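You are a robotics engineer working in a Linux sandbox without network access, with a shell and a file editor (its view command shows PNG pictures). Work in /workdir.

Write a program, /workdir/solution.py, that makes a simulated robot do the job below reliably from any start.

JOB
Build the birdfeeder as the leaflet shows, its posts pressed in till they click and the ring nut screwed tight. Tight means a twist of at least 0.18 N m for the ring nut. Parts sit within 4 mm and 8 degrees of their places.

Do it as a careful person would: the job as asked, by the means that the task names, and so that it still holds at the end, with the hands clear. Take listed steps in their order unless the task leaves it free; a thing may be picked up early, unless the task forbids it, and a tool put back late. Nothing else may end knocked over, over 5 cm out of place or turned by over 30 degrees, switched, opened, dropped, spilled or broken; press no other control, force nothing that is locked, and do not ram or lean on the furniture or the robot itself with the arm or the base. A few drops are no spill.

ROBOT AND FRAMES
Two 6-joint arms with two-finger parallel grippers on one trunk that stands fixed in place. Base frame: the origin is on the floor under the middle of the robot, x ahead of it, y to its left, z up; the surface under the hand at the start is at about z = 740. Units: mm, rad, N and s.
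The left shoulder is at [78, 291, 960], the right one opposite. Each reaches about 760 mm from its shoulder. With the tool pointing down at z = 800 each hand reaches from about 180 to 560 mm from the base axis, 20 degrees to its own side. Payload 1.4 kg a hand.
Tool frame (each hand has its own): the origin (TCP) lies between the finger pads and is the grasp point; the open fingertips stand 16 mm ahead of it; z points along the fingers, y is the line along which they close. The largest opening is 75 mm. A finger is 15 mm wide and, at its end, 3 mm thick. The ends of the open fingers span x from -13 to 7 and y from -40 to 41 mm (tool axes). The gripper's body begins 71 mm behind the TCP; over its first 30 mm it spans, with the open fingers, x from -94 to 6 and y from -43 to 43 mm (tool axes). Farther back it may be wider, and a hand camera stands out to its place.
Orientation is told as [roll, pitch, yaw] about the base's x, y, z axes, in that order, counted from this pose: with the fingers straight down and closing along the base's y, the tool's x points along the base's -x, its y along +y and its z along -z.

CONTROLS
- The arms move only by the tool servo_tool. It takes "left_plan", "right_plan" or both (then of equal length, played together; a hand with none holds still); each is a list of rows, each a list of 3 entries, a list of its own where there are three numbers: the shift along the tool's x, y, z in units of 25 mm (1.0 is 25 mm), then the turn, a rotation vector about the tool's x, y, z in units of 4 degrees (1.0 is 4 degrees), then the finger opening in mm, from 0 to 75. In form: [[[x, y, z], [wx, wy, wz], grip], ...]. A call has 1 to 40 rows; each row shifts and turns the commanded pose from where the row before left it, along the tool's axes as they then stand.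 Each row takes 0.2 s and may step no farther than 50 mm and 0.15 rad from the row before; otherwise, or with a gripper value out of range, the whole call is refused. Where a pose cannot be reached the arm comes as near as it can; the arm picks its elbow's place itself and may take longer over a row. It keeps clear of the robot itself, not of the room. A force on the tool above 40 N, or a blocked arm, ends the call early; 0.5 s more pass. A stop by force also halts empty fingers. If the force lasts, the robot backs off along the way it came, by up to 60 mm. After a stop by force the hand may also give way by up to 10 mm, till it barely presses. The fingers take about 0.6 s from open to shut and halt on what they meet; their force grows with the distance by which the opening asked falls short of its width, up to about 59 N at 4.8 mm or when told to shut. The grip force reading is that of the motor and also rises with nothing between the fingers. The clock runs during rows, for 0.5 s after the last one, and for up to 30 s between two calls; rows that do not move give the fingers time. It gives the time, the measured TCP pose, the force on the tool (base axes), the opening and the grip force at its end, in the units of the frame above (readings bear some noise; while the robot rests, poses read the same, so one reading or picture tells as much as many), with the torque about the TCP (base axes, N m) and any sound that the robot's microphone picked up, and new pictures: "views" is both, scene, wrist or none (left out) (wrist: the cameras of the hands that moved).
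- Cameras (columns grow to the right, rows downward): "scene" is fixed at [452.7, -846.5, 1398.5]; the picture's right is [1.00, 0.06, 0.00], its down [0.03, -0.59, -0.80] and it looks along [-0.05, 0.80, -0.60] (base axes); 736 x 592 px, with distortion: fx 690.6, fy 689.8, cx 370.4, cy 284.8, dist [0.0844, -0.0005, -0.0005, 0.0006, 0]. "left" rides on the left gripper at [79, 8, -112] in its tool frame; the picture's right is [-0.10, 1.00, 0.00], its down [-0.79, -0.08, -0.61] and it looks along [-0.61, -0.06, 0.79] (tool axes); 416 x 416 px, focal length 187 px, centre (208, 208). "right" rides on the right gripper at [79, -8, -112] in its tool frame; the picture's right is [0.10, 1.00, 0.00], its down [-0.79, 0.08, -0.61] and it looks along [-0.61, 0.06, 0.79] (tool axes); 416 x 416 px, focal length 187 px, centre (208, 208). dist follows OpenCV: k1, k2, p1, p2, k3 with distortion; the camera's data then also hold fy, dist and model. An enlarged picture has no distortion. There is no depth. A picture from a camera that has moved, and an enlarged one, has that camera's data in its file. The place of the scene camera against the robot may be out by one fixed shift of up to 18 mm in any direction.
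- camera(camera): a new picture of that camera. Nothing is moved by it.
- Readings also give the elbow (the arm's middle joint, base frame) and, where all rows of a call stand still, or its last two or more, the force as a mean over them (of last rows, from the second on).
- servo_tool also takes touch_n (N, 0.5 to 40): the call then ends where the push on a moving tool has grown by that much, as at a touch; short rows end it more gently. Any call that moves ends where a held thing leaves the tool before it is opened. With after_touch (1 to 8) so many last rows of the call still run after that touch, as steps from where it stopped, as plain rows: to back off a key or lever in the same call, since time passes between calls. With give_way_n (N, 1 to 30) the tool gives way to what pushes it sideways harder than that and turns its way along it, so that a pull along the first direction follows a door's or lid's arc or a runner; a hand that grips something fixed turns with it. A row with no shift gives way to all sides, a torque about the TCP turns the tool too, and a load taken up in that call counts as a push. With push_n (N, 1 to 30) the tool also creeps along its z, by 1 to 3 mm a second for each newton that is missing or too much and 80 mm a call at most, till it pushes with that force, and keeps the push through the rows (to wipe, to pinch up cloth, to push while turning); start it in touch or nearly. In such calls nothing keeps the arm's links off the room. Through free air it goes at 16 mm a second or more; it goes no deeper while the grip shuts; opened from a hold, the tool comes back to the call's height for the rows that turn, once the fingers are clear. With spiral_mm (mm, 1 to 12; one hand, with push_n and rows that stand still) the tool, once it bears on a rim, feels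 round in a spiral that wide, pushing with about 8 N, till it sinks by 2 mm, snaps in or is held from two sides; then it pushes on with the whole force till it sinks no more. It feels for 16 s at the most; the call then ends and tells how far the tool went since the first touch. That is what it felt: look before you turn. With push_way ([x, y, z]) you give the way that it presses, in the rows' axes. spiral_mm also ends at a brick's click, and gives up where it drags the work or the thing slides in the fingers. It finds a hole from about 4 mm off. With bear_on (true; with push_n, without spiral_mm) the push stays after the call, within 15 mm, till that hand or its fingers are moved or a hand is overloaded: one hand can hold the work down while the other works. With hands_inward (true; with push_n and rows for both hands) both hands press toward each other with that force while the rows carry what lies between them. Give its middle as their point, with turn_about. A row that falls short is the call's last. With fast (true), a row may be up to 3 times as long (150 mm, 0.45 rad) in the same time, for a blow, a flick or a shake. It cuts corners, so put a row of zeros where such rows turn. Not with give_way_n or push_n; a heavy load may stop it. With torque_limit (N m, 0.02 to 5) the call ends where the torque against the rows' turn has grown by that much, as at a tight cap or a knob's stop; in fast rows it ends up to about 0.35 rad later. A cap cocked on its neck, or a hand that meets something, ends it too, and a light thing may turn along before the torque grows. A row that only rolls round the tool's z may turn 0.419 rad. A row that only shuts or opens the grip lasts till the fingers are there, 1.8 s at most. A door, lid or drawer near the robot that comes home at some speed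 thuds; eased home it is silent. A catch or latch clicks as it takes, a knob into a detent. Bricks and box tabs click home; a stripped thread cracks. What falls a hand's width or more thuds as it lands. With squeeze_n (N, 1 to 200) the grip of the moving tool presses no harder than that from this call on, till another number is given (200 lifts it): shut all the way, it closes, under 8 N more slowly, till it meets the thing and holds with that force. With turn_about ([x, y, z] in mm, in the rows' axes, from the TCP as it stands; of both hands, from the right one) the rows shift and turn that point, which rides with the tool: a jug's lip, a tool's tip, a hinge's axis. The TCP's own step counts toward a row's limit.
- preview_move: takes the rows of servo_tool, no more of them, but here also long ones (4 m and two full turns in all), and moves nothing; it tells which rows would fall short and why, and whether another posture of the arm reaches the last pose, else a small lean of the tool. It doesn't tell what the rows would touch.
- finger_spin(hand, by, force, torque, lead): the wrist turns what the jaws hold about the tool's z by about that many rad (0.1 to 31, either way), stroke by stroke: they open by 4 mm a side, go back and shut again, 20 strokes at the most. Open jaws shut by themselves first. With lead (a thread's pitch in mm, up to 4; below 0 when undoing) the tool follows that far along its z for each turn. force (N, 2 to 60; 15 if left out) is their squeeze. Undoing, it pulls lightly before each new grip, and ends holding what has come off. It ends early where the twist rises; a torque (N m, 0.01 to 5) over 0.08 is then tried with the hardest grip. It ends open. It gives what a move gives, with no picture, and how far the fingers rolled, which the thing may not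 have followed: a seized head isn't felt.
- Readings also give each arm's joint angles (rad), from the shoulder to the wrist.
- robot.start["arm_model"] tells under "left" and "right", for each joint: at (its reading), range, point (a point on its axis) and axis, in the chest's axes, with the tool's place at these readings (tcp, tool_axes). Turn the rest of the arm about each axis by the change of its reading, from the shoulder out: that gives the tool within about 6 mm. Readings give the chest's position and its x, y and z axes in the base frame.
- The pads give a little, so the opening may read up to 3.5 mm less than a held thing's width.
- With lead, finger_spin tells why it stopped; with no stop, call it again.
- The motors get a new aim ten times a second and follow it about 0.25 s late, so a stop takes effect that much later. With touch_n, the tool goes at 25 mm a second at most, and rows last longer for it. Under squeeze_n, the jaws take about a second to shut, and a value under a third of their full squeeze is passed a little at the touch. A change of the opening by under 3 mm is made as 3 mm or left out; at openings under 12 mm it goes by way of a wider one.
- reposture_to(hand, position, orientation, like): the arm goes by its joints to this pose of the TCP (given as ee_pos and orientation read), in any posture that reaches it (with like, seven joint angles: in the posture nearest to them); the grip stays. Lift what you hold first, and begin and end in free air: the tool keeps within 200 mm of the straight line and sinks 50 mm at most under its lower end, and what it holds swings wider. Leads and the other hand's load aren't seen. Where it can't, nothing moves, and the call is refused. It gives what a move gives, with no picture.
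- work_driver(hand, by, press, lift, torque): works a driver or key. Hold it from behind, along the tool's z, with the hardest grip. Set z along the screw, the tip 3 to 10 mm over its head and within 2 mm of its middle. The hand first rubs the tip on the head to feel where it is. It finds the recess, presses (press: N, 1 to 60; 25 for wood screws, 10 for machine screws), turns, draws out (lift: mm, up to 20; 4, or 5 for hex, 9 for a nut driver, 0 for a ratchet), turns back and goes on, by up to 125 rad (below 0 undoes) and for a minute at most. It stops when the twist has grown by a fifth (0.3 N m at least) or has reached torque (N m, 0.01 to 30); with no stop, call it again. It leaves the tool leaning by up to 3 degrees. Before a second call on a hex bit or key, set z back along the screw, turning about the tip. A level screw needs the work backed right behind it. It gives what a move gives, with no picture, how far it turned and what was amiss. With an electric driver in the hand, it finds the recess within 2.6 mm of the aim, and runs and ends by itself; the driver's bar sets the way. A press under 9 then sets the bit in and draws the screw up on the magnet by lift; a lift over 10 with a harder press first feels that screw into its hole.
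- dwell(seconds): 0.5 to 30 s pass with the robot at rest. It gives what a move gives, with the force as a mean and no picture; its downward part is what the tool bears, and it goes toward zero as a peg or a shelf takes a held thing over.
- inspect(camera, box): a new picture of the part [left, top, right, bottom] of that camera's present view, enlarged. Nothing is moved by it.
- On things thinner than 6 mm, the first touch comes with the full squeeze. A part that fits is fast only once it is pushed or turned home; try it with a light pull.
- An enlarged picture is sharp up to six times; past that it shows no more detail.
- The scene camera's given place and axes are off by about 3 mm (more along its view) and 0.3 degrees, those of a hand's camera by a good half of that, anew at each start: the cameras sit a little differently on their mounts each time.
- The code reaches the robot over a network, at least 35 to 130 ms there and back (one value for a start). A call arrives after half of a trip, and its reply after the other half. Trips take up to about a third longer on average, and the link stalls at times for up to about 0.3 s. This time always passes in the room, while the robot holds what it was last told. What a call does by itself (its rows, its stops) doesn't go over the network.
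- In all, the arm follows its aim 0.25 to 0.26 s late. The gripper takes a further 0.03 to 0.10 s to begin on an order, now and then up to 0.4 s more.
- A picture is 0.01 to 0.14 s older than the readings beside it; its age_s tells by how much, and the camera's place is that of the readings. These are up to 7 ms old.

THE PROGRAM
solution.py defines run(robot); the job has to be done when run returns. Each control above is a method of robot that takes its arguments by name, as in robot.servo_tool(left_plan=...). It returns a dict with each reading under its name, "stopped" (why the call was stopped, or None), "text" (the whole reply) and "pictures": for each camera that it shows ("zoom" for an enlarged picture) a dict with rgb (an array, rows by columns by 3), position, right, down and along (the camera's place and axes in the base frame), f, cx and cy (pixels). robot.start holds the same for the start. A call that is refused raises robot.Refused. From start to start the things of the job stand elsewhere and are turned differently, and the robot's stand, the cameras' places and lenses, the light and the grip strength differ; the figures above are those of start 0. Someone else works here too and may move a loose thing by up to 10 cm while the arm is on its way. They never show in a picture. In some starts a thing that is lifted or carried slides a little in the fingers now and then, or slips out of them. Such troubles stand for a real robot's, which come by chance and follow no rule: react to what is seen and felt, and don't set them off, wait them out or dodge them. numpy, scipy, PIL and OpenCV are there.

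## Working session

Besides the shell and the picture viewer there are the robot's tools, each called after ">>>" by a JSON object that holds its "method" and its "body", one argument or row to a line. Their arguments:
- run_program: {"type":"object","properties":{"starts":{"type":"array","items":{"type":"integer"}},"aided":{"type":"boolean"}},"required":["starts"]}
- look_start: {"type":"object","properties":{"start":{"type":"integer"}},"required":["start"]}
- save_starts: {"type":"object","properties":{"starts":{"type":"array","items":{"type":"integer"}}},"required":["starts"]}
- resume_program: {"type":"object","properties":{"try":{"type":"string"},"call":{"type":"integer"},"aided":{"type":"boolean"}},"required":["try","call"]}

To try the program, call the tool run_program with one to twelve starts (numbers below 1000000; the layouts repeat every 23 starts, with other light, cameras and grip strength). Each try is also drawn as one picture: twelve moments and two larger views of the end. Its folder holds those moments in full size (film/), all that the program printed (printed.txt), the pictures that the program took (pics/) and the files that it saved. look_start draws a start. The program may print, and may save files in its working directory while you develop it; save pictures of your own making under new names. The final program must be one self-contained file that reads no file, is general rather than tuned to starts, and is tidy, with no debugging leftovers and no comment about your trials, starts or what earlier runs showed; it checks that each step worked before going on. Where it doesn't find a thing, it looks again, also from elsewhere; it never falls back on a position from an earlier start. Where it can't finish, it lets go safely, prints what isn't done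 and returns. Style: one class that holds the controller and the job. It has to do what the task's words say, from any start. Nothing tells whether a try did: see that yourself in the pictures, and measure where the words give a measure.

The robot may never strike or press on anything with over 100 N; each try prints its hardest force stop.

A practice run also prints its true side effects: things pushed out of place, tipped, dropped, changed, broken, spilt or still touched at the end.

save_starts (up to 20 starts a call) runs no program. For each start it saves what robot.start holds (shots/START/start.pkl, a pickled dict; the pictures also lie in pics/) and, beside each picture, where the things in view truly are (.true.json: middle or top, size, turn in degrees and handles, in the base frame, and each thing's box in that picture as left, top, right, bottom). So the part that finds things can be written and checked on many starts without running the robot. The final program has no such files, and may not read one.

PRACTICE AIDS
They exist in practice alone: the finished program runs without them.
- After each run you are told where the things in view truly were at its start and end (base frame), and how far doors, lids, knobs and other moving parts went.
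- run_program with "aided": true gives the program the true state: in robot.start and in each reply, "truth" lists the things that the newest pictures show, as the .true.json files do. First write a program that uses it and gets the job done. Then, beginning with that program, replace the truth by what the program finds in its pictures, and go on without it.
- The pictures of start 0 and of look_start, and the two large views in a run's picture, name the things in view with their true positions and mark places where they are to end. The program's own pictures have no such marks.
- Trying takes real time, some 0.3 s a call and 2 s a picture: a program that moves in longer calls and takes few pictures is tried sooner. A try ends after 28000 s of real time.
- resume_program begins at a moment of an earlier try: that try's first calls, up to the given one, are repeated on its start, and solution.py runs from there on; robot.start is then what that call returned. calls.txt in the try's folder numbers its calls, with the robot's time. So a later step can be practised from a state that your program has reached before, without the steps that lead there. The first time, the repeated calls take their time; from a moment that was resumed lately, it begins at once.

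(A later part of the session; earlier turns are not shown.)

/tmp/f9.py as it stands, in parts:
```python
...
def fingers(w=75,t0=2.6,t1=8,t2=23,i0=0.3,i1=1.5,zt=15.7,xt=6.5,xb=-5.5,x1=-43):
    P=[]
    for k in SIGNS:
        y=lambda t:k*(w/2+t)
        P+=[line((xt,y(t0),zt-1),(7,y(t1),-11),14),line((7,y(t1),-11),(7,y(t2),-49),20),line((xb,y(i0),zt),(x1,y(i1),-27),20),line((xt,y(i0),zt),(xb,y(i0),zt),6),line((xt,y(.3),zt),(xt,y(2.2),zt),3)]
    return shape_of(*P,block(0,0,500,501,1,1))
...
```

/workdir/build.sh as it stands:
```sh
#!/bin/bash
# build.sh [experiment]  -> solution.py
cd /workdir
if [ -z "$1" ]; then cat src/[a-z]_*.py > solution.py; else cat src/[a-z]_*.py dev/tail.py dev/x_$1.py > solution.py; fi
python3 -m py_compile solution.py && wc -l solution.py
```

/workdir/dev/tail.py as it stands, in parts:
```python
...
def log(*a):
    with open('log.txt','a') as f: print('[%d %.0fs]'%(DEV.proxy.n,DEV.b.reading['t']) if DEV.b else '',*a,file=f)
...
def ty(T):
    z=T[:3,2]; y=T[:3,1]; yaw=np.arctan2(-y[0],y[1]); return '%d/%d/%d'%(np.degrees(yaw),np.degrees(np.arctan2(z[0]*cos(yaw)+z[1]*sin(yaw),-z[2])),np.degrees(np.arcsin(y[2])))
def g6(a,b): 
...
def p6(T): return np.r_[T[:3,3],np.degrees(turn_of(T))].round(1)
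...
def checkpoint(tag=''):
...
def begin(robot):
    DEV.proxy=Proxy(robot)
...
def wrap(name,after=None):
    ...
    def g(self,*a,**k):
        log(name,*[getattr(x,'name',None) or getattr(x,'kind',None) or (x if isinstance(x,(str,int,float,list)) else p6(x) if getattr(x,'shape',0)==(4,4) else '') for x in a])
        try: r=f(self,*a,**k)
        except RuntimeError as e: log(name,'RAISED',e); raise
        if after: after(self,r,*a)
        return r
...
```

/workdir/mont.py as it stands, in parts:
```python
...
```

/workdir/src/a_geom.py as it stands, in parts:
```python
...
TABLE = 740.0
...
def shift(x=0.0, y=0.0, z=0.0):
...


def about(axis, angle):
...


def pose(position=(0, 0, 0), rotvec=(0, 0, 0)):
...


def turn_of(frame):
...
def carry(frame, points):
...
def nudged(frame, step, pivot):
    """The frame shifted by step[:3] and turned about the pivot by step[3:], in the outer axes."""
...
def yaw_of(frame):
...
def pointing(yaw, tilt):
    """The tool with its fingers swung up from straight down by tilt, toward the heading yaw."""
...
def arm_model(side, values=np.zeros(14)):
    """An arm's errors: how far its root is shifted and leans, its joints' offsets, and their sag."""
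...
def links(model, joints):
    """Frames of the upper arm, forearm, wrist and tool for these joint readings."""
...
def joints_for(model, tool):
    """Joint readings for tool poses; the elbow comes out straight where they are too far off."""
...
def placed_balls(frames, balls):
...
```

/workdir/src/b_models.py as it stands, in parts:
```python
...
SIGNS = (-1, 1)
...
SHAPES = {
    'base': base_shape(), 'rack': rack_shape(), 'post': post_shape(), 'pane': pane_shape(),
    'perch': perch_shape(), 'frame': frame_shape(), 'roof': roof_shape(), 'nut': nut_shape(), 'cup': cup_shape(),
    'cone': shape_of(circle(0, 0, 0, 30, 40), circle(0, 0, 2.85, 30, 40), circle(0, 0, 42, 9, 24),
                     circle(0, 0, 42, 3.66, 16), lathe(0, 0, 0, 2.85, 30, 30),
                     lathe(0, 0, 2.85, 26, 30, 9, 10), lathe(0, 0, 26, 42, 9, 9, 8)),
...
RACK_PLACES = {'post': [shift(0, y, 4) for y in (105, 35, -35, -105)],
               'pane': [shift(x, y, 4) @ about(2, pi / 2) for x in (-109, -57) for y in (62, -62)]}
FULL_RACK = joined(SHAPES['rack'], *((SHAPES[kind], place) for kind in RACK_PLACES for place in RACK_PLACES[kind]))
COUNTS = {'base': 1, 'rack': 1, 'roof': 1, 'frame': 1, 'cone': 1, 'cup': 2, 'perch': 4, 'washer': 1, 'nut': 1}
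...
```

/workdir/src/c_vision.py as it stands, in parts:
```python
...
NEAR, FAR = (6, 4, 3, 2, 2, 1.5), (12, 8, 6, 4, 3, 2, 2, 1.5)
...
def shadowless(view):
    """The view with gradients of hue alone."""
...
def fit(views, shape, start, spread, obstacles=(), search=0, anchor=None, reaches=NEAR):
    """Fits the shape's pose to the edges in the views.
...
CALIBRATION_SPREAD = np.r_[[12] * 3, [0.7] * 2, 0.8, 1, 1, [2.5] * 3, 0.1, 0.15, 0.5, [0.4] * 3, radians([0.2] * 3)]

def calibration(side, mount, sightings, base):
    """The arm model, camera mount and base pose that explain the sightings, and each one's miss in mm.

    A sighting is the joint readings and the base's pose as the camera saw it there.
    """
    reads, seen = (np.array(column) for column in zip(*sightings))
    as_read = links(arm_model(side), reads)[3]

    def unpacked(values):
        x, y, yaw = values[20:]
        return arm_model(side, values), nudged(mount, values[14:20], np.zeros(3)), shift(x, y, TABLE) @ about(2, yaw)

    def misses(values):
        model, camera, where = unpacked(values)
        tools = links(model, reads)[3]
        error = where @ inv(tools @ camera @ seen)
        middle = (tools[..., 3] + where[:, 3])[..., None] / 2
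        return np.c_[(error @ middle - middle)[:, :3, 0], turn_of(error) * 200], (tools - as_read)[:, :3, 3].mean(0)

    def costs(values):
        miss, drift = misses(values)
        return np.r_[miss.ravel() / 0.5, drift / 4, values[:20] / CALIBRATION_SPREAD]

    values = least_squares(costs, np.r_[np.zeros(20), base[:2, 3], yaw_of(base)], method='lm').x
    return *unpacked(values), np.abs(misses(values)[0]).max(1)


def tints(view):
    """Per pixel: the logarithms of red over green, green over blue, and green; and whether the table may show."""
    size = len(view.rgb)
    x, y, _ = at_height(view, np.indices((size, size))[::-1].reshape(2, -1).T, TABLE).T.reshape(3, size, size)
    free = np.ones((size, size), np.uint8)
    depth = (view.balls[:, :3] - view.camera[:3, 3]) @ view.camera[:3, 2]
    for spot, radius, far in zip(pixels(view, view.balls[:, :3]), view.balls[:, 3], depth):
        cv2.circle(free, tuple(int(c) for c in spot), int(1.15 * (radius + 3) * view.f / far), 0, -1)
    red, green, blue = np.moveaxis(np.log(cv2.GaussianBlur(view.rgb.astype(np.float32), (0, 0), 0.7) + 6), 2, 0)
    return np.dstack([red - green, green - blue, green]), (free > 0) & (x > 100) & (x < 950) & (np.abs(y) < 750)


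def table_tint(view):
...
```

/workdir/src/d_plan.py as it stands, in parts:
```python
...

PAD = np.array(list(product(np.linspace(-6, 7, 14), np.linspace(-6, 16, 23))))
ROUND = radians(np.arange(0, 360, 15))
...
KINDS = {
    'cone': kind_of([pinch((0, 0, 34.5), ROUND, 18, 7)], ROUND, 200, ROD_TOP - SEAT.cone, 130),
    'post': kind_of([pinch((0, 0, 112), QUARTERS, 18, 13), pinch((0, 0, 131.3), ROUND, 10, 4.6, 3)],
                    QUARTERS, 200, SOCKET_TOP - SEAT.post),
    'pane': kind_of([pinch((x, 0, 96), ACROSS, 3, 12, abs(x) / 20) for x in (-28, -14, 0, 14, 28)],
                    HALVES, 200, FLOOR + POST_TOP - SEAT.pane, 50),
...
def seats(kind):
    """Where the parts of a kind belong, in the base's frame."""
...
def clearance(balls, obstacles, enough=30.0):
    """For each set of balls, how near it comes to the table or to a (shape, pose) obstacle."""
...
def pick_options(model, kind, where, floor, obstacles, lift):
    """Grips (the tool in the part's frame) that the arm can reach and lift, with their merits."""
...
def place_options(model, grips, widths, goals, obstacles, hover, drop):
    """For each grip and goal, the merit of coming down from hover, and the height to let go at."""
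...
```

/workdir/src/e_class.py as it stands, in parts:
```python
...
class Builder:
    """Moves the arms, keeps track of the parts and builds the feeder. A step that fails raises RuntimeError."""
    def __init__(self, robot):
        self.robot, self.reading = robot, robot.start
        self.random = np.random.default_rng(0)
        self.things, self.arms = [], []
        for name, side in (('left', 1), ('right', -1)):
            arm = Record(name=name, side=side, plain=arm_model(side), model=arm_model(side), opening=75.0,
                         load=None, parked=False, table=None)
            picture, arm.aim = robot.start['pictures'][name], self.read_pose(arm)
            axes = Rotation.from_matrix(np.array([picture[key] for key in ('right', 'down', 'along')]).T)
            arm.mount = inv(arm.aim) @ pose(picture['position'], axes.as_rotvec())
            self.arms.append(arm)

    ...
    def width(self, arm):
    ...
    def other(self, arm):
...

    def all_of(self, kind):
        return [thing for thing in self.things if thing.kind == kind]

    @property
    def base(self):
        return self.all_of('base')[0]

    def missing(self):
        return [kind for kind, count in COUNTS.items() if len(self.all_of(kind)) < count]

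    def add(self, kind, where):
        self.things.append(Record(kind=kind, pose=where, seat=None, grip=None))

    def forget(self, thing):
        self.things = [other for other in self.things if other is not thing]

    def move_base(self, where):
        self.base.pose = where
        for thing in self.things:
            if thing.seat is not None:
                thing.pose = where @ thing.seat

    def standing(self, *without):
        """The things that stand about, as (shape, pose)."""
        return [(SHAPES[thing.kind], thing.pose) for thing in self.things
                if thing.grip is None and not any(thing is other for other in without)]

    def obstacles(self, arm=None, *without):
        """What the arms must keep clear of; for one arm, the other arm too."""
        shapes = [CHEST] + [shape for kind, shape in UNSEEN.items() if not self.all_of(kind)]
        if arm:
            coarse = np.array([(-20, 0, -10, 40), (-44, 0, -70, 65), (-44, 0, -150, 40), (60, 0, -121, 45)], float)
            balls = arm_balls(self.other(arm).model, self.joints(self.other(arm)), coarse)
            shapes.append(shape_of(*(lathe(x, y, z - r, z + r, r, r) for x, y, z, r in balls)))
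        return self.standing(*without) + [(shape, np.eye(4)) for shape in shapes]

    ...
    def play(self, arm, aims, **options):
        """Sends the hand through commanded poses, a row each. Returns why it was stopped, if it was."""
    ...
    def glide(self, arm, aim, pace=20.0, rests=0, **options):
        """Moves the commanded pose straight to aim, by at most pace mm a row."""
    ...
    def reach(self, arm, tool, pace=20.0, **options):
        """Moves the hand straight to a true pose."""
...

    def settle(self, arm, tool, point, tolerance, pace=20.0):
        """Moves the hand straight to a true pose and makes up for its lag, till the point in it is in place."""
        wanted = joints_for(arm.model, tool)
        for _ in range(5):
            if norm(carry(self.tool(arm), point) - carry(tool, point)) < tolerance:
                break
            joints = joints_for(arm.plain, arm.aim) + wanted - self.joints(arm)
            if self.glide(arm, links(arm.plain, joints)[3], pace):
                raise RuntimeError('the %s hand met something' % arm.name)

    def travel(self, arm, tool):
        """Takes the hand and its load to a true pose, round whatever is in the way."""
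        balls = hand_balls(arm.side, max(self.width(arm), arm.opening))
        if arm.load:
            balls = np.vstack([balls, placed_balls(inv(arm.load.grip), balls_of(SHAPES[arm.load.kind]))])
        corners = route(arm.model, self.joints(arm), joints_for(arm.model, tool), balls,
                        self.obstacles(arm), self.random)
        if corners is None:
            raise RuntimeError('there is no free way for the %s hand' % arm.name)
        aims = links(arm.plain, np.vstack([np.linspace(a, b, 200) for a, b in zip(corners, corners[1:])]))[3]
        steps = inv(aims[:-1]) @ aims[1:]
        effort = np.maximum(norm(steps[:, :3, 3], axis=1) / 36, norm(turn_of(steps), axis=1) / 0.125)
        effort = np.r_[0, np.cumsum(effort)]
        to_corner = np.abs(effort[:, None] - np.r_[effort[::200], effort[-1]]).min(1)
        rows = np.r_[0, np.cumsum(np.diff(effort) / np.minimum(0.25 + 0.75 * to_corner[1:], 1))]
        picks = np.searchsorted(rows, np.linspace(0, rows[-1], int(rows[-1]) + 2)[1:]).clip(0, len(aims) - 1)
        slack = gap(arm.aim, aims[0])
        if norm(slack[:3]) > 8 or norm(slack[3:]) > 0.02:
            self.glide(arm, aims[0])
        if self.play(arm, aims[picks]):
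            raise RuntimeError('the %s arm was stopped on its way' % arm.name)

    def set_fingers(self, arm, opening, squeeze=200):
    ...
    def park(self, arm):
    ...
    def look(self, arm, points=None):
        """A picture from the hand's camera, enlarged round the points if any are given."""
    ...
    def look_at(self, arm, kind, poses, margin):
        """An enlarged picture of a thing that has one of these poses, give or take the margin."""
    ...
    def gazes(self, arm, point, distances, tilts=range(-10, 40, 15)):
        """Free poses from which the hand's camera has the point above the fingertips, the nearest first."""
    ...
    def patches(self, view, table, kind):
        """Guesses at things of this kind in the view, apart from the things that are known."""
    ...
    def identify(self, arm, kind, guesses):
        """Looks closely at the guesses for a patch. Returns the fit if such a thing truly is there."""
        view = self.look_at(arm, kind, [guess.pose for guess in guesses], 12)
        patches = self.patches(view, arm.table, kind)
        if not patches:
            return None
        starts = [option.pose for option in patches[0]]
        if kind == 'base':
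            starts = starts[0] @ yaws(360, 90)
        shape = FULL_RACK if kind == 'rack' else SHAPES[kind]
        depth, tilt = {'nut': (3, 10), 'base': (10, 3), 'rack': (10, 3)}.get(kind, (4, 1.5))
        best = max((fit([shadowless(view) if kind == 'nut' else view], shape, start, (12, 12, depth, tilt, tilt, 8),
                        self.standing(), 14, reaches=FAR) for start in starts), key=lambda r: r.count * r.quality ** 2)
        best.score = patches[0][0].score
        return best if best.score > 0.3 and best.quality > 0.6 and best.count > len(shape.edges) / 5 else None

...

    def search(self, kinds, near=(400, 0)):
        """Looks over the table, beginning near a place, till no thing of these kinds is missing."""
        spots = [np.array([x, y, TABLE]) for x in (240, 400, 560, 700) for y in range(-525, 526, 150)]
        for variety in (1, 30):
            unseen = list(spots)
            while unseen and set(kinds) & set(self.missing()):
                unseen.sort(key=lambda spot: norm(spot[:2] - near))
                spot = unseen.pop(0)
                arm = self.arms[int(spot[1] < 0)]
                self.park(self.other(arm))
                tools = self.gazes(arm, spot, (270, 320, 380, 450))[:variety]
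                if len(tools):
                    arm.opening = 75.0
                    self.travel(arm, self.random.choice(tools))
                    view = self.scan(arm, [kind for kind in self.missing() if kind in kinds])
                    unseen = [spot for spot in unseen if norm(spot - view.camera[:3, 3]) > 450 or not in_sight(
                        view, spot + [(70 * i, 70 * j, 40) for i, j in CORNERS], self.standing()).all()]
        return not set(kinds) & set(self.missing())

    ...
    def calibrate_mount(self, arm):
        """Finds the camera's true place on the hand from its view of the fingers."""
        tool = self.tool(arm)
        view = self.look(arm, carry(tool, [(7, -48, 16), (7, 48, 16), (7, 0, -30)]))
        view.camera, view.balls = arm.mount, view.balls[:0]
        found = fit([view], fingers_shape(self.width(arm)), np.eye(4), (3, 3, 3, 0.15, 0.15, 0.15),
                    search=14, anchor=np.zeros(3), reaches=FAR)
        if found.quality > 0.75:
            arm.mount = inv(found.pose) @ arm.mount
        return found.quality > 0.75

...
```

```bash
cd /workdir && python3 - <<'E'
s=open('src/c_vision.py').read()
a=s.index('def calibration('); b=s.index('def tints')
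s=s[:a]+'''def level(where):
    return shift(*where[:2, 3], TABLE) @ about(2, yaw_of(where))


def calibration(side, mount, sightings):
    """The arm model and camera mount that explain the sightings, and each sighting's miss in mm.

    A sighting holds the joint readings, the pose of a landmark on the table as the camera saw it
    there, the landmark's number, and how many mm it may be out.
    """
    reads, seen, marks, spreads = (np.array(column) for column in zip(*sightings))
    marks = np.unique(marks, return_inverse=True)[1]
    as_read = links(arm_model(side), reads)[3]
    first = (as_read @ mount @ seen)[np.unique(marks, return_index=True)[1]]

    def unpacked(values):
        return arm_model(side, values), nudged(mount, values[14:20], np.zeros(3))

    def misses(values):
        model, camera = unpacked(values)
        x, y, yaw = values[20:].reshape(-1, 3)[marks].T
        tools, where = links(model, reads)[3], shift(x, y, TABLE) @ about(2, yaw)
        error = where @ inv(tools @ camera @ seen)
        middle = (tools[..., 3] + where[..., 3])[..., None] / 2
        return np.c_[(error @ middle - middle)[:, :3, 0], turn_of(error) * 200], (tools - as_read)[:, :3, 3].mean(0)

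    def costs(values):
        miss, drift = misses(values)
        return np.r_[(miss / spreads[:, None]).ravel(), drift / 4, values[:20] / CALIBRATION_SPREAD]

    start = np.r_[np.zeros(20), np.ravel([(*where[:2, 3], yaw_of(where)) for where in first])]
    values = least_squares(costs, start, method='lm').x
    return *unpacked(values), np.abs(misses(values)[0]).max(1)


'''+s[b:]
open('src/c_vision.py','w').write(s)

s=open('src/e_class.py').read()
s=s.replace("load=None, parked=False, table=None)","load=None, parked=False, table=None, sightings=[])")
s=s.replace("            self.arms.append(arm)","            arm.first_mount = arm.mount\n            self.arms.append(arm)")
a=s.index('    def all_of'); b=s.index('    def obstacles')
s=s[:a]+'''    def all_of(self, kind):
        return [thing for thing in self.things if thing.kind == kind and not thing.lost]

    @property
    def base(self):
        return self.things[0]

    def missing(self):
        return [kind for kind, count in COUNTS.items() if len(self.all_of(kind)) < count]

    def add(self, kind, where, holder=None):
        """Notes a thing that was found, which may be one that had been lost."""
        lost = [thing for thing in self.things if thing.kind == kind and thing.lost]
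        if lost:
            return self.move(lost[0], where)
        thing = Record(kind=kind, pose=where, holder=holder, grip=None, lost=False)
        self.things.insert(0 if kind == 'base' else len(self.things), thing)
        for part, places in RACK_PLACES.items() if kind == 'rack' else ():
            for place in places:
                self.add(part, where @ place, thing)

    def move(self, thing, where):
        """Notes that a thing, with all that it holds, stands at where."""
        for part in self.things:
            if part.holder is thing:
                part.pose = where @ inv(thing.pose) @ part.pose
        thing.pose, thing.lost = where, False

    def standing(self, *without):
        """The things that stand about, as (shape, pose)."""
        return [(SHAPES[thing.kind], thing.pose) for thing in self.things
                if thing.grip is None and not (thing.holder or thing).lost
                and not any(thing is other for other in without)]

'''+s[b:]
a=s.index('    def settle'); b=s.index('    def travel')
s=s[:a]+'''    def creep(self, arm, joints, rows=3):
        """Moves the commanded joints slowly by as much as the arm lacks of these readings."""
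        start = joints_for(arm.plain, arm.aim)
        return self.play(arm, links(arm.plain, np.linspace(start, start + joints - self.joints(arm), rows + 1)[1:])[3])

    def settle(self, arm, tool, point, tolerance):
        """Makes up for the arm's lag, till a point that rides with the tool is where it belongs."""
        for _ in range(5):
            if norm(carry(self.tool(arm), point) - carry(tool, point)) < tolerance:
                break
            if self.creep(arm, joints_for(arm.model, tool)):
                raise RuntimeError('the %s hand met something' % arm.name)

'''+s[b:]
s=s.replace("if self.play(arm, aims[picks]):","if self.play(arm, aims[np.r_[picks, -1]]):")
a=s.index('        return best if best.score'); b=s.index('    def search')
s=s[:a]+'''        middle = carry(best.pose, SHAPES[kind].middle)
        apart = clearance(np.r_[middle, 0][None, None], self.standing())[0] > 1
        if kind == 'nut':
            likely = best.score > 0.6 and best.quality > 0.45
        else:
            likely = best.score > 0.3 and best.quality > 0.65
        return best if likely and apart and within_reach(middle) and best.count > len(shape.edges) / 4 else None

    def scan(self, arm, kinds):
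        """Adds the things of these kinds that the hand's camera can make out from where it is."""
        view = self.look(arm)
        arm.table = table_tint(view)
        for kind in kinds:
            for options in self.patches(view, arm.table, kind)[:COUNTS[kind] + 1]:
                middle = carry(options[0].pose, SHAPES[kind].middle)
                near = norm((middle - view.camera[:3, 3])[:2]) < 1.7 * (view.camera[2, 3] - TABLE)
                if kind in self.missing() and options[0].score > 0.25 and within_reach(middle) and near:
                    found = self.identify(arm, kind, options)
                    if found:
                        self.add(kind, found.pose)
        return view

'''+s[b:]
s=s.replace("unseen = [spot for spot in unseen if norm(spot - view.camera[:3, 3]) > 450 or","unseen = [spot for spot in unseen if norm(spot - view.camera[:3, 3]) > 400 or")
a=s.index('            arm.mount = inv(found.pose)'); 
s=s[:a]+'''            arm.mount = arm.first_mount = inv(found.pose) @ arm.mount
        return found.quality > 0.75

    def calibrate(self, arm, landmark, count):
        """Finds how the arm truly stands against its readings, from views of a thing on the table."""
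        self.park(self.other(arm))
        shape = FULL_RACK if landmark.kind == 'rack' else SHAPES[landmark.kind]
        others = [thing for thing in self.things if thing is landmark or thing.holder is landmark]
        sightings, tried = [], [self.joints(arm)]
        while len(sightings) < count and len(tried) < 3 * count:
            middle = carry(landmark.pose, (*shape.middle[:2], 20))
            tools = self.gazes(arm, middle, (250, 300, 360), range(-10, 60, 15))
            if not len(tools):
                break
            joints = joints_for(arm.model, tools)
            novelty = norm((joints[:, None] - tried) * (1, 1, 1, 1, 1, 0.5), axis=2).min(1)
            choice = (novelty - np.linspace(0, 0.3, len(tools))).argmax() if sightings else 0
            self.travel(arm, tools[choice])
            tried.append(joints[choice])
            view = self.look_at(arm, landmark.kind, [landmark.pose], 15)
            found = fit([view], shape, landmark.pose, (20, 20, 20, 4, 4, 4), self.standing(*others), 40, reaches=FAR)
            if found.quality < 0.5:
                self.refind(landmark, arm)
            if found.quality < 0.7 or found.count < len(shape.edges) / 3:
                continue
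            spread = 0.5 if landmark is self.base else 1.2
            sightings.append((self.joints(arm), inv(view.camera) @ found.pose, len(arm.sightings), spread))
            model, mount, misses = calibration(arm.side, arm.first_mount, arm.sightings + sightings)
            if misses[len(arm.sightings):].max() > 4.5 * spread:
                sightings = []
                self.move(landmark, level(found.pose))
            else:
                arm.model, arm.mount = model, mount
                self.move(landmark, level(self.tool(arm) @ mount @ sightings[-1][1]))
        arm.sightings += sightings
        return len(sightings) == count

    def refind(self, thing, arm):
        """Looks for a thing that isn't where it was."""
        thing.lost = True
        self.scan(arm, [thing.kind])
        if not self.search([thing.kind], thing.pose[:2, 3]):
            raise RuntimeError('the %s cannot be found' % thing.kind)

    def survey(self):
        for arm in self.arms:
            self.park(arm)
            for heading in (0.8, -0.3, 1.2):
                if self.calibrate_mount(arm):
                    break
                self.travel(arm, shift(250, 440 * arm.side, 1030) @ pointing(heading * arm.side, 0.1))
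        if not self.search(['base', 'rack']):
            raise RuntimeError('the base and the rack cannot be found')
        for arm in self.arms[::-1]:
            if not self.calibrate(arm, self.base, 7):
                raise RuntimeError('the base cannot be seen well')
            if arm.side < 0:
                self.calibrate(arm, self.all_of('rack')[0], 3)
        self.search(['frame', 'roof'], (450, 400))
        for thing in sorted(self.all_of('frame') + self.all_of('roof'), key=lambda thing: thing.kind)[:1]:
            self.calibrate(self.arms[int(thing.pose[1, 3] < 0)], thing, 3)
        self.search(COUNTS, (300, 500))
'''
open('src/e_class.py','w').write(s)
s=open('src/b_models.py').read()
s+='''

def within_reach(point):
    return 150 < point[0] < 800 and abs(point[1]) < 650


'''
open('src/b_models.py','w').write(s)
E
cat > src/f_job.py <<'E'

    # ------------------------------------------------------------ measuring parts

    def measure(self, arm, thing):
        """Finds anew, from close by, where a standing thing is. Returns whether it is still about there."""
        view = self.look_at(arm, thing.kind, [thing.pose], 10)
        tilt = 10 if thing.kind == 'nut' else 2
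        found = fit([shadowless(view) if thing.kind == 'nut' else view], SHAPES[thing.kind], thing.pose,
                    (8, 8, 3, tilt, tilt, 6), self.standing(thing), 10 * view.f / norm(
                        view.camera[:3, 3] - thing.pose[:3, 3]), reaches=FAR)
        if found.quality > 0.55 and found.count > 25:
            self.move(thing, found.pose)
        return found.quality > 0.55 and found.count > 25

    def measure_load(self, arm):
        """Finds how the load sits in the fingers."""
        thing, tool = arm.load, self.tool(arm)
        view = self.look_at(arm, thing.kind, [tool @ inv(thing.grip)], 4)
        view.camera, view.balls = arm.mount, placed_balls(inv(tool), view.balls)
        found = fit([view], SHAPES[thing.kind], inv(thing.grip), (2, 1, 2, 1.5, 4, 1.5),
                    [(shape, inv(tool) @ where) for shape, where in self.standing()], 8,
                    anchor=thing.grip[:3, 3], reaches=FAR)
        if found.quality > 0.5 and found.count > 20:
            thing.grip = inv(found.pose)
        return found.quality > 0.5 and found.count > 20

    def measure_base(self, arm, point, radius):
        """Finds the base anew from what lies within the radius of a point of it."""
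        base = self.base
        view = self.look(arm, carry(base.pose, point + radius * np.array(list(product(SIGNS, SIGNS, (-0.3, 0.3))))))
        parts = [thing for thing in self.things if thing.holder is base]
        load = [(SHAPES[arm.load.kind], self.tool(arm) @ inv(arm.load.grip))] if arm.load else []
        found = fit([view], SHAPES['base'], base.pose, (8, 8, 3, 0.5, 0.5, 3), self.standing(base) + load, 20,
                    anchor=point, reaches=FAR)
        if found.quality > 0.55 and found.count > 40:
            self.move(base, found.pose)
        return found.quality > 0.55 and found.count > 40

    # ------------------------------------------------------------ taking and placing

    def plan(self, things, places):
        """The best way to take one of the things and put it in one of the places on the base."""
        best = Record(value=-np.inf)
        for thing, arm in product(things, self.arms):
            kind = KINDS[thing.kind]
            obstacles = self.obstacles(None, thing)
            grips, widths, taking = pick_options(arm.model, thing.kind, thing.pose, TABLE, obstacles, HOVER)
            if not len(grips):
                continue
            goals = (np.array(places)[:, None] @ kind.turns).reshape(-1, 4, 4)
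            placing, release = place_options(arm.model, grips, widths, self.base.pose @ goals, obstacles,
                                             kind.entry + 25, kind.drop)
            value = taking[:, None] + placing
            i, j = np.unravel_index(value.argmax(), value.shape)
            if value[i, j] > best.value:
                best = Record(value=value[i, j], thing=thing, arm=arm, grip=grips[i], width=widths[i],
                              place=goals[j], release=release[i, j])
        if best.value == -np.inf:
            raise RuntimeError('no hand can bring the %s to its place' % things[0].kind)
        return best

    def take(self, plan):
        arm, thing = plan.arm, plan.thing
        self.park(self.other(arm))
        arm.opening = min(plan.width + 12, 75)
        self.travel(arm, shift(z=HOVER) @ thing.pose @ plan.grip)
        if not self.measure(arm, thing):
            self.refind(thing.holder or thing, arm)
            raise RuntimeError('the %s was not where it had been' % thing.kind)
        tool = thing.pose @ plan.grip
        self.reach(arm, shift(z=25) @ tool)
        self.reach(arm, shift(z=5) @ tool, 8)
        self.settle(arm, tool, np.zeros(3), 1.0)
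        self.set_fingers(arm, 0, KINDS[thing.kind].squeeze)
        self.play(arm, [arm.aim] * 2)
        held = self.tool(arm)
        grip = inv(thing.pose) @ held
        thing.grip = plan.grip @ shift(*(inv(plan.grip) @ grip)[:3, 3] * (1, 0, 1))
        arm.load, thing.holder = thing, None
        self.glide(arm, shift(z=18) @ arm.aim, 6)
        self.reach(arm, shift(z=HOVER) @ held)
        if not plan.width - 4.5 < self.width(arm) < plan.width + 2 or not self.measure_load(arm):
            raise RuntimeError('the %s was not gripped well' % thing.kind)

    def goal(self, plan, height):
        """The tool's pose with the load so high above its place."""
        return self.base.pose @ shift(z=height) @ plan.place @ plan.thing.grip

    def offset(self, plan):
        """Where the load's foot is, from its place, in the base's axes."""
        foot = inv(self.base.pose) @ self.tool(plan.arm) @ inv(plan.thing.grip)
        return (foot - plan.place)[:3, 3]

    def line_up(self, plan):
        arm, thing = plan.arm, plan.thing
        entry = KINDS[thing.kind].entry
        mouth = carry(plan.place, (0, 0, entry))
        self.travel(arm, self.goal(plan, entry + 25))
        if not self.measure_base(arm, mouth * (1, 1, 0), 90):
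            raise RuntimeError('the base was not where it had been')
        self.reach(arm, self.goal(plan, entry + 7), 8)
        for _ in range(3):
            self.measure_load(arm)
            self.measure_base(arm, mouth * (1, 1, 0), 50)
            if norm(self.offset(plan)[:2]) < 0.6:
                break
            self.settle(arm, self.goal(plan, entry + 4), inv(thing.grip)[:3, 3], 0.5)
E
python3 - <<'E'
s=open('/workdir/src/d_plan.py').read()
s=s.replace("PAD = np","HOVER = 50\nPAD = np",1)
open('/workdir/src/d_plan.py','w').write(s)
s=open('/workdir/dev/tail.py').read()
s+='''
def after_plan(b,r,*a): log('  plan',r.arm.name,'v%.1f'%r.value,r.thing.pose[:2,3],ty(r.thing.pose@r.grip),'->',r.place[:2,3],ty(b.base.pose@r.place@r.grip),'rel',r.release,'grip',r.grip[:3,3])
wrap('plan',after_plan)
wrap('take',lambda b,r,p:log('  held',b.width(p.arm),g6(inv(p.grip),inv(p.thing.grip))))
wrap('line_up',lambda b,r,p:log('  offset',b.offset(p)))
_creep=Builder.creep
def creep(self,arm,joints,*a,**k):
    r=_creep(self,arm,joints,*a,**k); log('    creep',g6(links(arm.model,joints)[3],self.tool(arm))); return r
Builder.creep=creep
'''
s=s.replace("(x if isinstance(x,(str,int,float,list)) else","(x if isinstance(x,(str,int,float)) or (isinstance(x,list) and isinstance(x[0],str)) else")
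open('/workdir/dev/tail.py','w').write(s)
E
cat > dev/x_post.py <<'E'
def run(robot):
    b,resumed=begin(robot)
    try:
        if not resumed: b.survey(); checkpoint('survey')
        for t in b.things: log(t.kind,p6(t.pose))
        p=b.plan(b.all_of('post'),seats('post')[:1]); b.take(p); checkpoint('taken'); b.line_up(p); b.p=p; checkpoint('lined')
    except Exception: log(traceback.format_exc()); print('EXC')
E
./build.sh post
```

```text
1417 solution.py
```

>>> {"method": "run_program", "body": {
  "starts": [0,1]
}}

```text
start 0: the program ran to its end; ended at 207 s after 140 calls; force stops 0; side effects: birds post is still touched; picture: runs/015_start0/film.png
truly, at the start (base frame, mm): birdfeeder base middle [435.0, 100.0, 851.0], turned -90.0 degrees; seed cone middle [310.0, 356.0, 761.0], turned 91.0 degrees; amber pane middle [468.0, -137.0, 798.0], turned -91.0 degrees; bird perch middle [251.0, -178.0, 761.0], turned -146.0 degrees; amber pane middle [467.0, -261.0, 798.0], turned -91.0 degrees; bird perch middle [589.0, 35.0, 761.0], turned -104.0 degrees; amber pane middle [416.0, -137.0, 798.0], turned -91.0 degrees; bird perch middle [252.0, 0.0, 761.0], turned -43.0 degrees; amber pane middle [415.0, -261.0, 798.0], turned -91.0 degrees; bird perch middle [654.0, -365.0, 761.0], turned -112.0 degrees; jelly cup middle [609.0, 178.0, 753.0], turned 144.0 degrees; jelly cup middle [259.0, 202.0, 753.0], turned -123.0 degrees; top frame middle [291.0, 491.0, 746.0], turned -169.0 degrees; birdfeeder roof middle [606.0, 424.0, 773.0], turned -77.0 degrees; roof washer middle [252.0, 98.0, 742.0], turned 177.0 degrees; corner post middle [526.0, -95.0, 812.0], turned -91.0 degrees
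truly, at the end (base frame, mm): birdfeeder base middle [435.0, 100.0, 851.0], turned -90.0 degrees; seed cone middle [310.0, 356.0, 761.0], turned 91.0 degrees; amber pane middle [468.0, -137.0, 798.0], turned -91.0 degrees; bird perch middle [251.0, -178.0, 761.0], turned -146.0 degrees; amber pane middle [467.0, -261.0, 798.0], turned -91.0 degrees; bird perch middle [589.0, 35.0, 761.0], turned -104.0 degrees; amber pane middle [416.0, -137.0, 798.0], turned -91.0 degrees; bird perch middle [252.0, 0.0, 761.0], turned -43.0 degrees; amber pane middle [415.0, -261.0, 798.0], turned -91.0 degrees; bird perch middle [654.0, -365.0, 761.0], turned -112.0 degrees; jelly cup middle [609.0, 178.0, 753.0], turned 144.0 degrees; jelly cup middle [259.0, 202.0, 753.0], turned -123.0 degrees; top frame middle [291.0, 491.0, 746.0], turned -169.0 degrees; birdfeeder roof middle [606.0, 424.0, 773.0], turned -77.0 degrees; roof washer middle [252.0, 98.0, 742.0], turned 177.0 degrees; corner post middle [480.0, 55.0, 832.0], turned 1.0 degrees

start 1: the program ran to its end; ended at 271 s after 164 calls; force stops 0; side effects: birds post is still touched; picture: runs/015_start1/film.png
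truly, at the start (base frame, mm): birdfeeder base middle [513.0, 71.0, 851.0], turned -102.0 degrees; seed cone middle [531.0, 294.0, 761.0], turned -78.0 degrees; amber pane middle [523.0, -183.0, 798.0], turned -90.0 degrees; bird perch middle [415.0, -94.0, 761.0], turned -174.0 degrees; amber pane middle [523.0, -307.0, 798.0], turned -90.0 degrees; bird perch middle [513.0, -497.0, 761.0], turned 49.0 degrees; amber pane middle [471.0, -183.0, 798.0], turned -90.0 degrees; bird perch middle [651.0, -195.0, 761.0], turned 116.0 degrees; amber pane middle [471.0, -307.0, 798.0], turned -90.0 degrees; bird perch middle [315.0, -86.0, 761.0], turned -103.0 degrees; jelly cup middle [318.0, 60.0, 753.0], turned 82.0 degrees; jelly cup middle [390.0, 266.0, 753.0], turned 48.0 degrees; top frame middle [362.0, 489.0, 746.0], turned -22.0 degrees; birdfeeder roof middle [603.0, 452.0, 773.0], turned 88.0 degrees; roof washer middle [329.0, 297.0, 742.0], turned 50.0 degrees; corner post middle [580.0, -140.0, 812.0], turned -90.0 degrees
truly, at the end (base frame, mm): birdfeeder base middle [513.0, 71.0, 851.0], turned -102.0 degrees; seed cone middle [531.0, 294.0, 761.0], turned -78.0 degrees; amber pane middle [523.0, -183.0, 798.0], turned -90.0 degrees; bird perch middle [415.0, -94.0, 761.0], turned -174.0 degrees; amber pane middle [523.0, -307.0, 798.0], turned -90.0 degrees; amber pane middle [471.0, -183.0, 798.0], turned -90.0 degrees; bird perch middle [651.0, -195.0, 761.0], turned 116.0 degrees; amber pane middle [471.0, -307.0, 798.0], turned -90.0 degrees; bird perch middle [315.0, -86.0, 761.0], turned -103.0 degrees; jelly cup middle [318.0, 60.0, 753.0], turned 82.0 degrees; jelly cup middle [390.0, 266.0, 753.0], turned 48.0 degrees; top frame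 middle [362.0, 489.0, 746.0], turned -22.0 degrees; birdfeeder roof middle [603.0, 452.0, 773.0], turned 88.0 degrees; roof washer middle [329.0, 297.0, 742.0], turned 50.0 degrees; corner post middle [547.0, 17.0, 838.0], turned -12.0 degrees; ring nut middle [446.0, 354.0, 747.0], turned 75.0 degrees
```

```bash
cd /workdir && for k in 0 1; do cut -c1-130 runs/015_start$k/log.txt | grep -v "scan\|fit calibrate base\|\] post\|\] pane\|identify.* no " | sed '1,/calibrate right rack/d' | sed '/CHECKPOINT survey/,/plan/{/CHECK/!{/plan/!d}}'; done
```

```text
[24 35s]   fit calibrate other q0.85 726 [ 4.39  7.07  3.16 -0.42 -0.72  2.39]
[26 39s]   fit calibrate other q0.79 477 [ 3.28 -0.49  0.26 -0.21 -0.8  -0.06]
[28 42s]   fit calibrate other q0.79 672 [-0.49  1.94 -0.09 -0.43  0.31 -0.14]
[30 44s]   fit calibrate other q0.82 555 [ 3.24 -1.57 -0.87  0.08  0.03  0.14]
[32 47s]   fit calibrate other q0.85 773 [ 3.08 -3.34 -0.7  -0.25 -0.07 -0.21]
[32 47s] calibrate left base 7
[47 76s] search ['frame', 'roof'] 
[50 80s]   identify roof OK s0.66/0.69 q0.77 169 [609.9 430.8 742.9   0.6  -1.3  12.9]
[51 80s]   identify frame OK s0.77/0.87 q0.99 277 [295.5 498.5 740.9   0.3   0.   10.9]
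[51 80s] calibrate left frame 3
[53 84s]   fit calibrate frame q1.00 262 [-1.09  0.27  0.75  0.04  0.14 -0.29]
[55 90s]   fit calibrate frame q1.00 276 [ 2.05 -0.06  1.55  0.15  0.08  0.2 ]
[57 92s]   fit calibrate frame q0.88 223 [ 0.39 -1.53 -0.13 -0.    0.13 -0.37]
[57 92s] search  
[60 94s]   identify cone OK s0.84/0.92 q0.97 118 [316.  358.5 739.8   0.1   0.3  -1.2]
[62 94s]   identify nut OK s0.77/0.75 q0.62 59 [429.9 368.9 751.9  78.6  81.2  73.1]
[71 108s]   identify cup OK s0.55/0.89 q0.70 71 [616.3 174.2 739.2  -0.   -0.4  -3.1]
[74 111s]   identify cup OK s0.72/0.90 q0.85 85 [264.7 200.3 738.2  -0.2  -0.    0.1]
[75 111s]   identify washer OK s0.66/0.88 q0.99 85 [256.8  95.1 738.1   0.   -0.1   0. ]
[84 125s]   identify perch OK s0.77/0.90 q0.93 112 [254.7   3.  742.3   0.5  -0.8 135.4]
[87 130s]   identify perch OK s0.72/0.82 q0.93 110 [593.6  33.9 740.7   0.1  -0.1  75.8]
[93 143s]   identify perch OK s0.85/0.83 q0.95 112 [ 248.3 -176.9  740.6    1.     0.4   34.4]
[106 168s]   identify perch OK s0.48/0.53 q0.76 57 [ 648.1 -363.   739.4   -0.8    0.4   67.5]
[106 168s] CHECKPOINT survey
[106 168s] plan  
[106 168s]   plan right v13.1 [526.61 -95.54] 0/35/0 -> [45. 45.] 89/35/0 rel 0.0 grip [ -2.46   0.   116.12]
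[106 168s] take 
[108 173s]   fit measure post q0.89 134 [-1.81  2.07  0.61 -0.1  -0.09  0.7 ]
[111 176s]     creep [-0.04  0.04 -1.75 -0.07  0.07 -0.1 ]
[112 178s]     creep [ 0.26  1.14 -1.36  0.07  0.01 -0.  ]
[113 179s]     creep [ 0.95 -0.04  0.35  0.15 -0.23  0.01]
[114 180s]     creep [ 0.95 -0.04  0.35  0.15 -0.23  0.01]
[115 181s]     creep [-1.45 -1.15 -0.44 -0.01  0.18 -0.07]
[120 186s]   fit measure_load post q0.83 127 [-2.54  0.73  0.19  0.04 -0.61  1.05]
[120 186s]   held 17.2 [-3.72  0.73  0.85  0.04 -0.61  1.05]
[120 186s] CHECKPOINT taken
[120 186s] line_up 
[122 190s]   fit measure_base base q0.95 500 [-5.61 -2.96  0.72  0.1  -0.05  0.59]
[124 191s]   fit measure_load post q0.88 136 [ 0.14 -0.12 -0.27  0.11  0.19  0.06]
[125 191s]   fit measure_base base q0.95 129 [ 0.73  0.64  0.99  0.03 -0.03 -0.01]
[126 193s]     creep [ 0.9   1.13  3.78  0.32 -0.37  0.05]
[127 194s]     creep [-0.88 -0.29 -0.03 -0.07  0.06  0.23]
[128 196s]     creep [ 0.22  0.61  0.67  0.04 -0.13  0.21]
[129 197s]     creep [ 0.23  0.01 -0.33 -0.08 -0.04  0.16]
[130 197s]   fit measure_load post q0.85 128 [ 0.08 -0.13 -1.15  0.04  0.49 -0.07]
[131 197s]   fit measure_base base q0.97 157 [-0.66 -1.16 -1.18 -0.15  0.09 -0.02]
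[132 199s]     creep [-1.07 -0.11 -1.76 -0.11  0.16 -0.22]
[133 200s]     creep [ 0.13  0.2  -0.65  0.11  0.01 -0.2 ]
[134 201s]     creep [ 0.63  1.23  1.16  0.16 -0.32  0.14]
[135 202s]     creep [-0.86 -0.78 -0.14 -0.11  0.11  0.03]
[136 204s]     creep [ 0.74  0.03  0.36 -0.01 -0.08  0.02]
[137 204s]   fit measure_load post q0.90 132 [ 0.16 -0.05 -0.52  0.03  0.65  0.  ]
[138 204s]   fit measure_base base q0.99 175 [ 1.38 -1.28 -0.26 -0.02  0.03 -0.19]
[139 206s]     creep [-1.18 -0.68 -1.45 -0.21  0.35  0.03]
[140 207s]     creep [ 0.51 -0.16 -0.04  0.07  0.06  0.06]
[140 207s]   offset [ 0.04  0.39 17.37]
[140 207s] CHECKPOINT lined
[24 36s]   fit calibrate other q0.78 608 [10.55 -1.9   6.7  -1.77 -1.6   1.99]
[26 37s]   fit calibrate other q0.77 605 [10.62 -1.9   6.86 -1.76 -1.63  1.99]
[28 38s]   fit calibrate other q0.78 613 [10.76 -2.04  6.79 -1.77 -1.69  2.04]
[30 40s]   fit calibrate other q0.79 620 [10.56 -2.09  6.87 -1.86 -1.64  2.02]
[32 41s]   fit calibrate other q0.79 617 [10.47 -1.98  6.67 -1.82 -1.6   2.05]
[34 42s]   fit calibrate other q0.78 609 [10.48 -1.92  6.72 -1.82 -1.58  2.05]
[36 43s]   fit calibrate other q0.80 625 [10.47 -1.71  6.85 -1.71 -1.62  2.05]
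[38 45s]   fit calibrate other q0.79 620 [10.64 -1.89  6.77 -1.81 -1.69  2.1 ]
[38 45s] calibrate left base 7
[53 73s] search ['frame', 'roof'] 
[56 77s]   identify frame OK s0.77/0.83 q1.00 251 [366.7 489.4 740.6   0.1  -0.   67.4]
[59 80s]   identify roof OK s0.91/0.90 q0.77 190 [606.5 451.5 741.4   0.3  -1.1  -2.1]
[59 80s] calibrate left frame 3
[61 82s]   fit calibrate frame q0.99 262 [ 0.33  0.57 -0.75  0.15 -0.01 -0.07]
[63 87s]   fit calibrate frame q1.00 277 [-0.41 -0.36  0.59  0.13  0.03 -0.15]
[65 91s]   fit calibrate frame q1.00 276 [ 1.24  0.07  0.1   0.15 -0.    0.03]
[65 91s] search  
[84 129s]   identify cup OK s0.50/0.61 q0.75 65 [392.7 261.6 739.2  -0.1   0.    0.1]
[85 129s]   identify nut OK s0.75/0.73 q0.49 49 [425.1 357.1 753.3  64.4  72.1  41.5]
[92 144s]   identify cone OK s0.69/0.92 q1.00 125 [532.  288.7 739.5   0.2   0.3   2.8]
[105 173s]   identify cup OK s0.58/0.89 q0.72 73 [317.2  55.9 738.4  -0.2  -0.1  -2.4]
[106 173s]   identify washer OK s0.83/0.96 q0.97 83 [331.8 294.8 738.7  -0.1  -0.1  -0. ]
[120 205s]   identify perch OK s0.75/0.82 q0.92 101 [311.5 -88.1 742.1  -0.3   0.7  77.4]
[121 205s]   identify perch OK s0.68/0.79 q0.99 93 [411.4 -94.3 740.1  -0.2   0.7   6.4]
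[134 234s]   identify perch OK s0.46/0.57 q0.97 65 [ 650.  -192.6  743.3   -0.6    0.4  116.2]
[145 248s]   identify perch OK s0.90/0.94 q0.90 106 [ 513.1 -499.5  744.1   -1.1   -0.    48.9]
[145 248s] CHECKPOINT survey
[145 248s] plan  
[145 248s]   plan right v12.7 [ 574.47 -140.67] -2/45/1 -> [45. 45.] 76/46/0 rel 0.0 grip [ -3.26   0.   115.18]
[145 248s] take 
[147 253s]   fit measure post q0.78 110 [ 4.74 -0.06  2.88 -2.09 -0.97  1.57]
[150 256s]     creep [-0.75  0.07 -0.99  0.04  0.31  0.04]
[151 258s]     creep [-0.26  0.57 -0.79 -0.07 -0.09 -0.04]
[152 259s]     creep [ 1.83  0.2   0.72 -0.1  -0.37 -0.03]
[153 260s]     creep [-0.65 -1.25 -2.15 -0.25  0.16 -0.13]
[154 261s]     creep [ 1.33  0.21  1.32 -0.16 -0.19 -0.  ]
[159 266s]   fit measure_load post q0.93 137 [-2.23 -0.27  0.21  0.57 -0.83  0.47]
[159 266s]   held 17.3 [-1.41 -0.27  0.26  0.57 -0.83  0.47]
[159 266s] CHECKPOINT taken
[159 266s] line_up 
[161 269s]   fit measure_base base q0.95 465 [-2.71  2.45  1.45  0.   -0.25  1.03]
[163 271s]   fit measure_load post q0.91 139 [-0.03  0.07 -0.29  0.05  0.14  0.11]
[164 271s]   fit measure_base base q0.97 350 [-1.13 -0.34 -1.25 -0.04  0.38 -0.23]
[164 271s]   offset [ 0.01  0.05 21.23]
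[164 271s] CHECKPOINT lined
```

```bash
cd /workdir/runs/015_start0 && python3 ../../mont.py /tmp/m.png 4 416 $(ls v/*measure*.jpg | head -4) $(ls ../015_start1/v/*measure*.jpg | sed -n '1,2p;4,5p')
```

```text
(no output)
```

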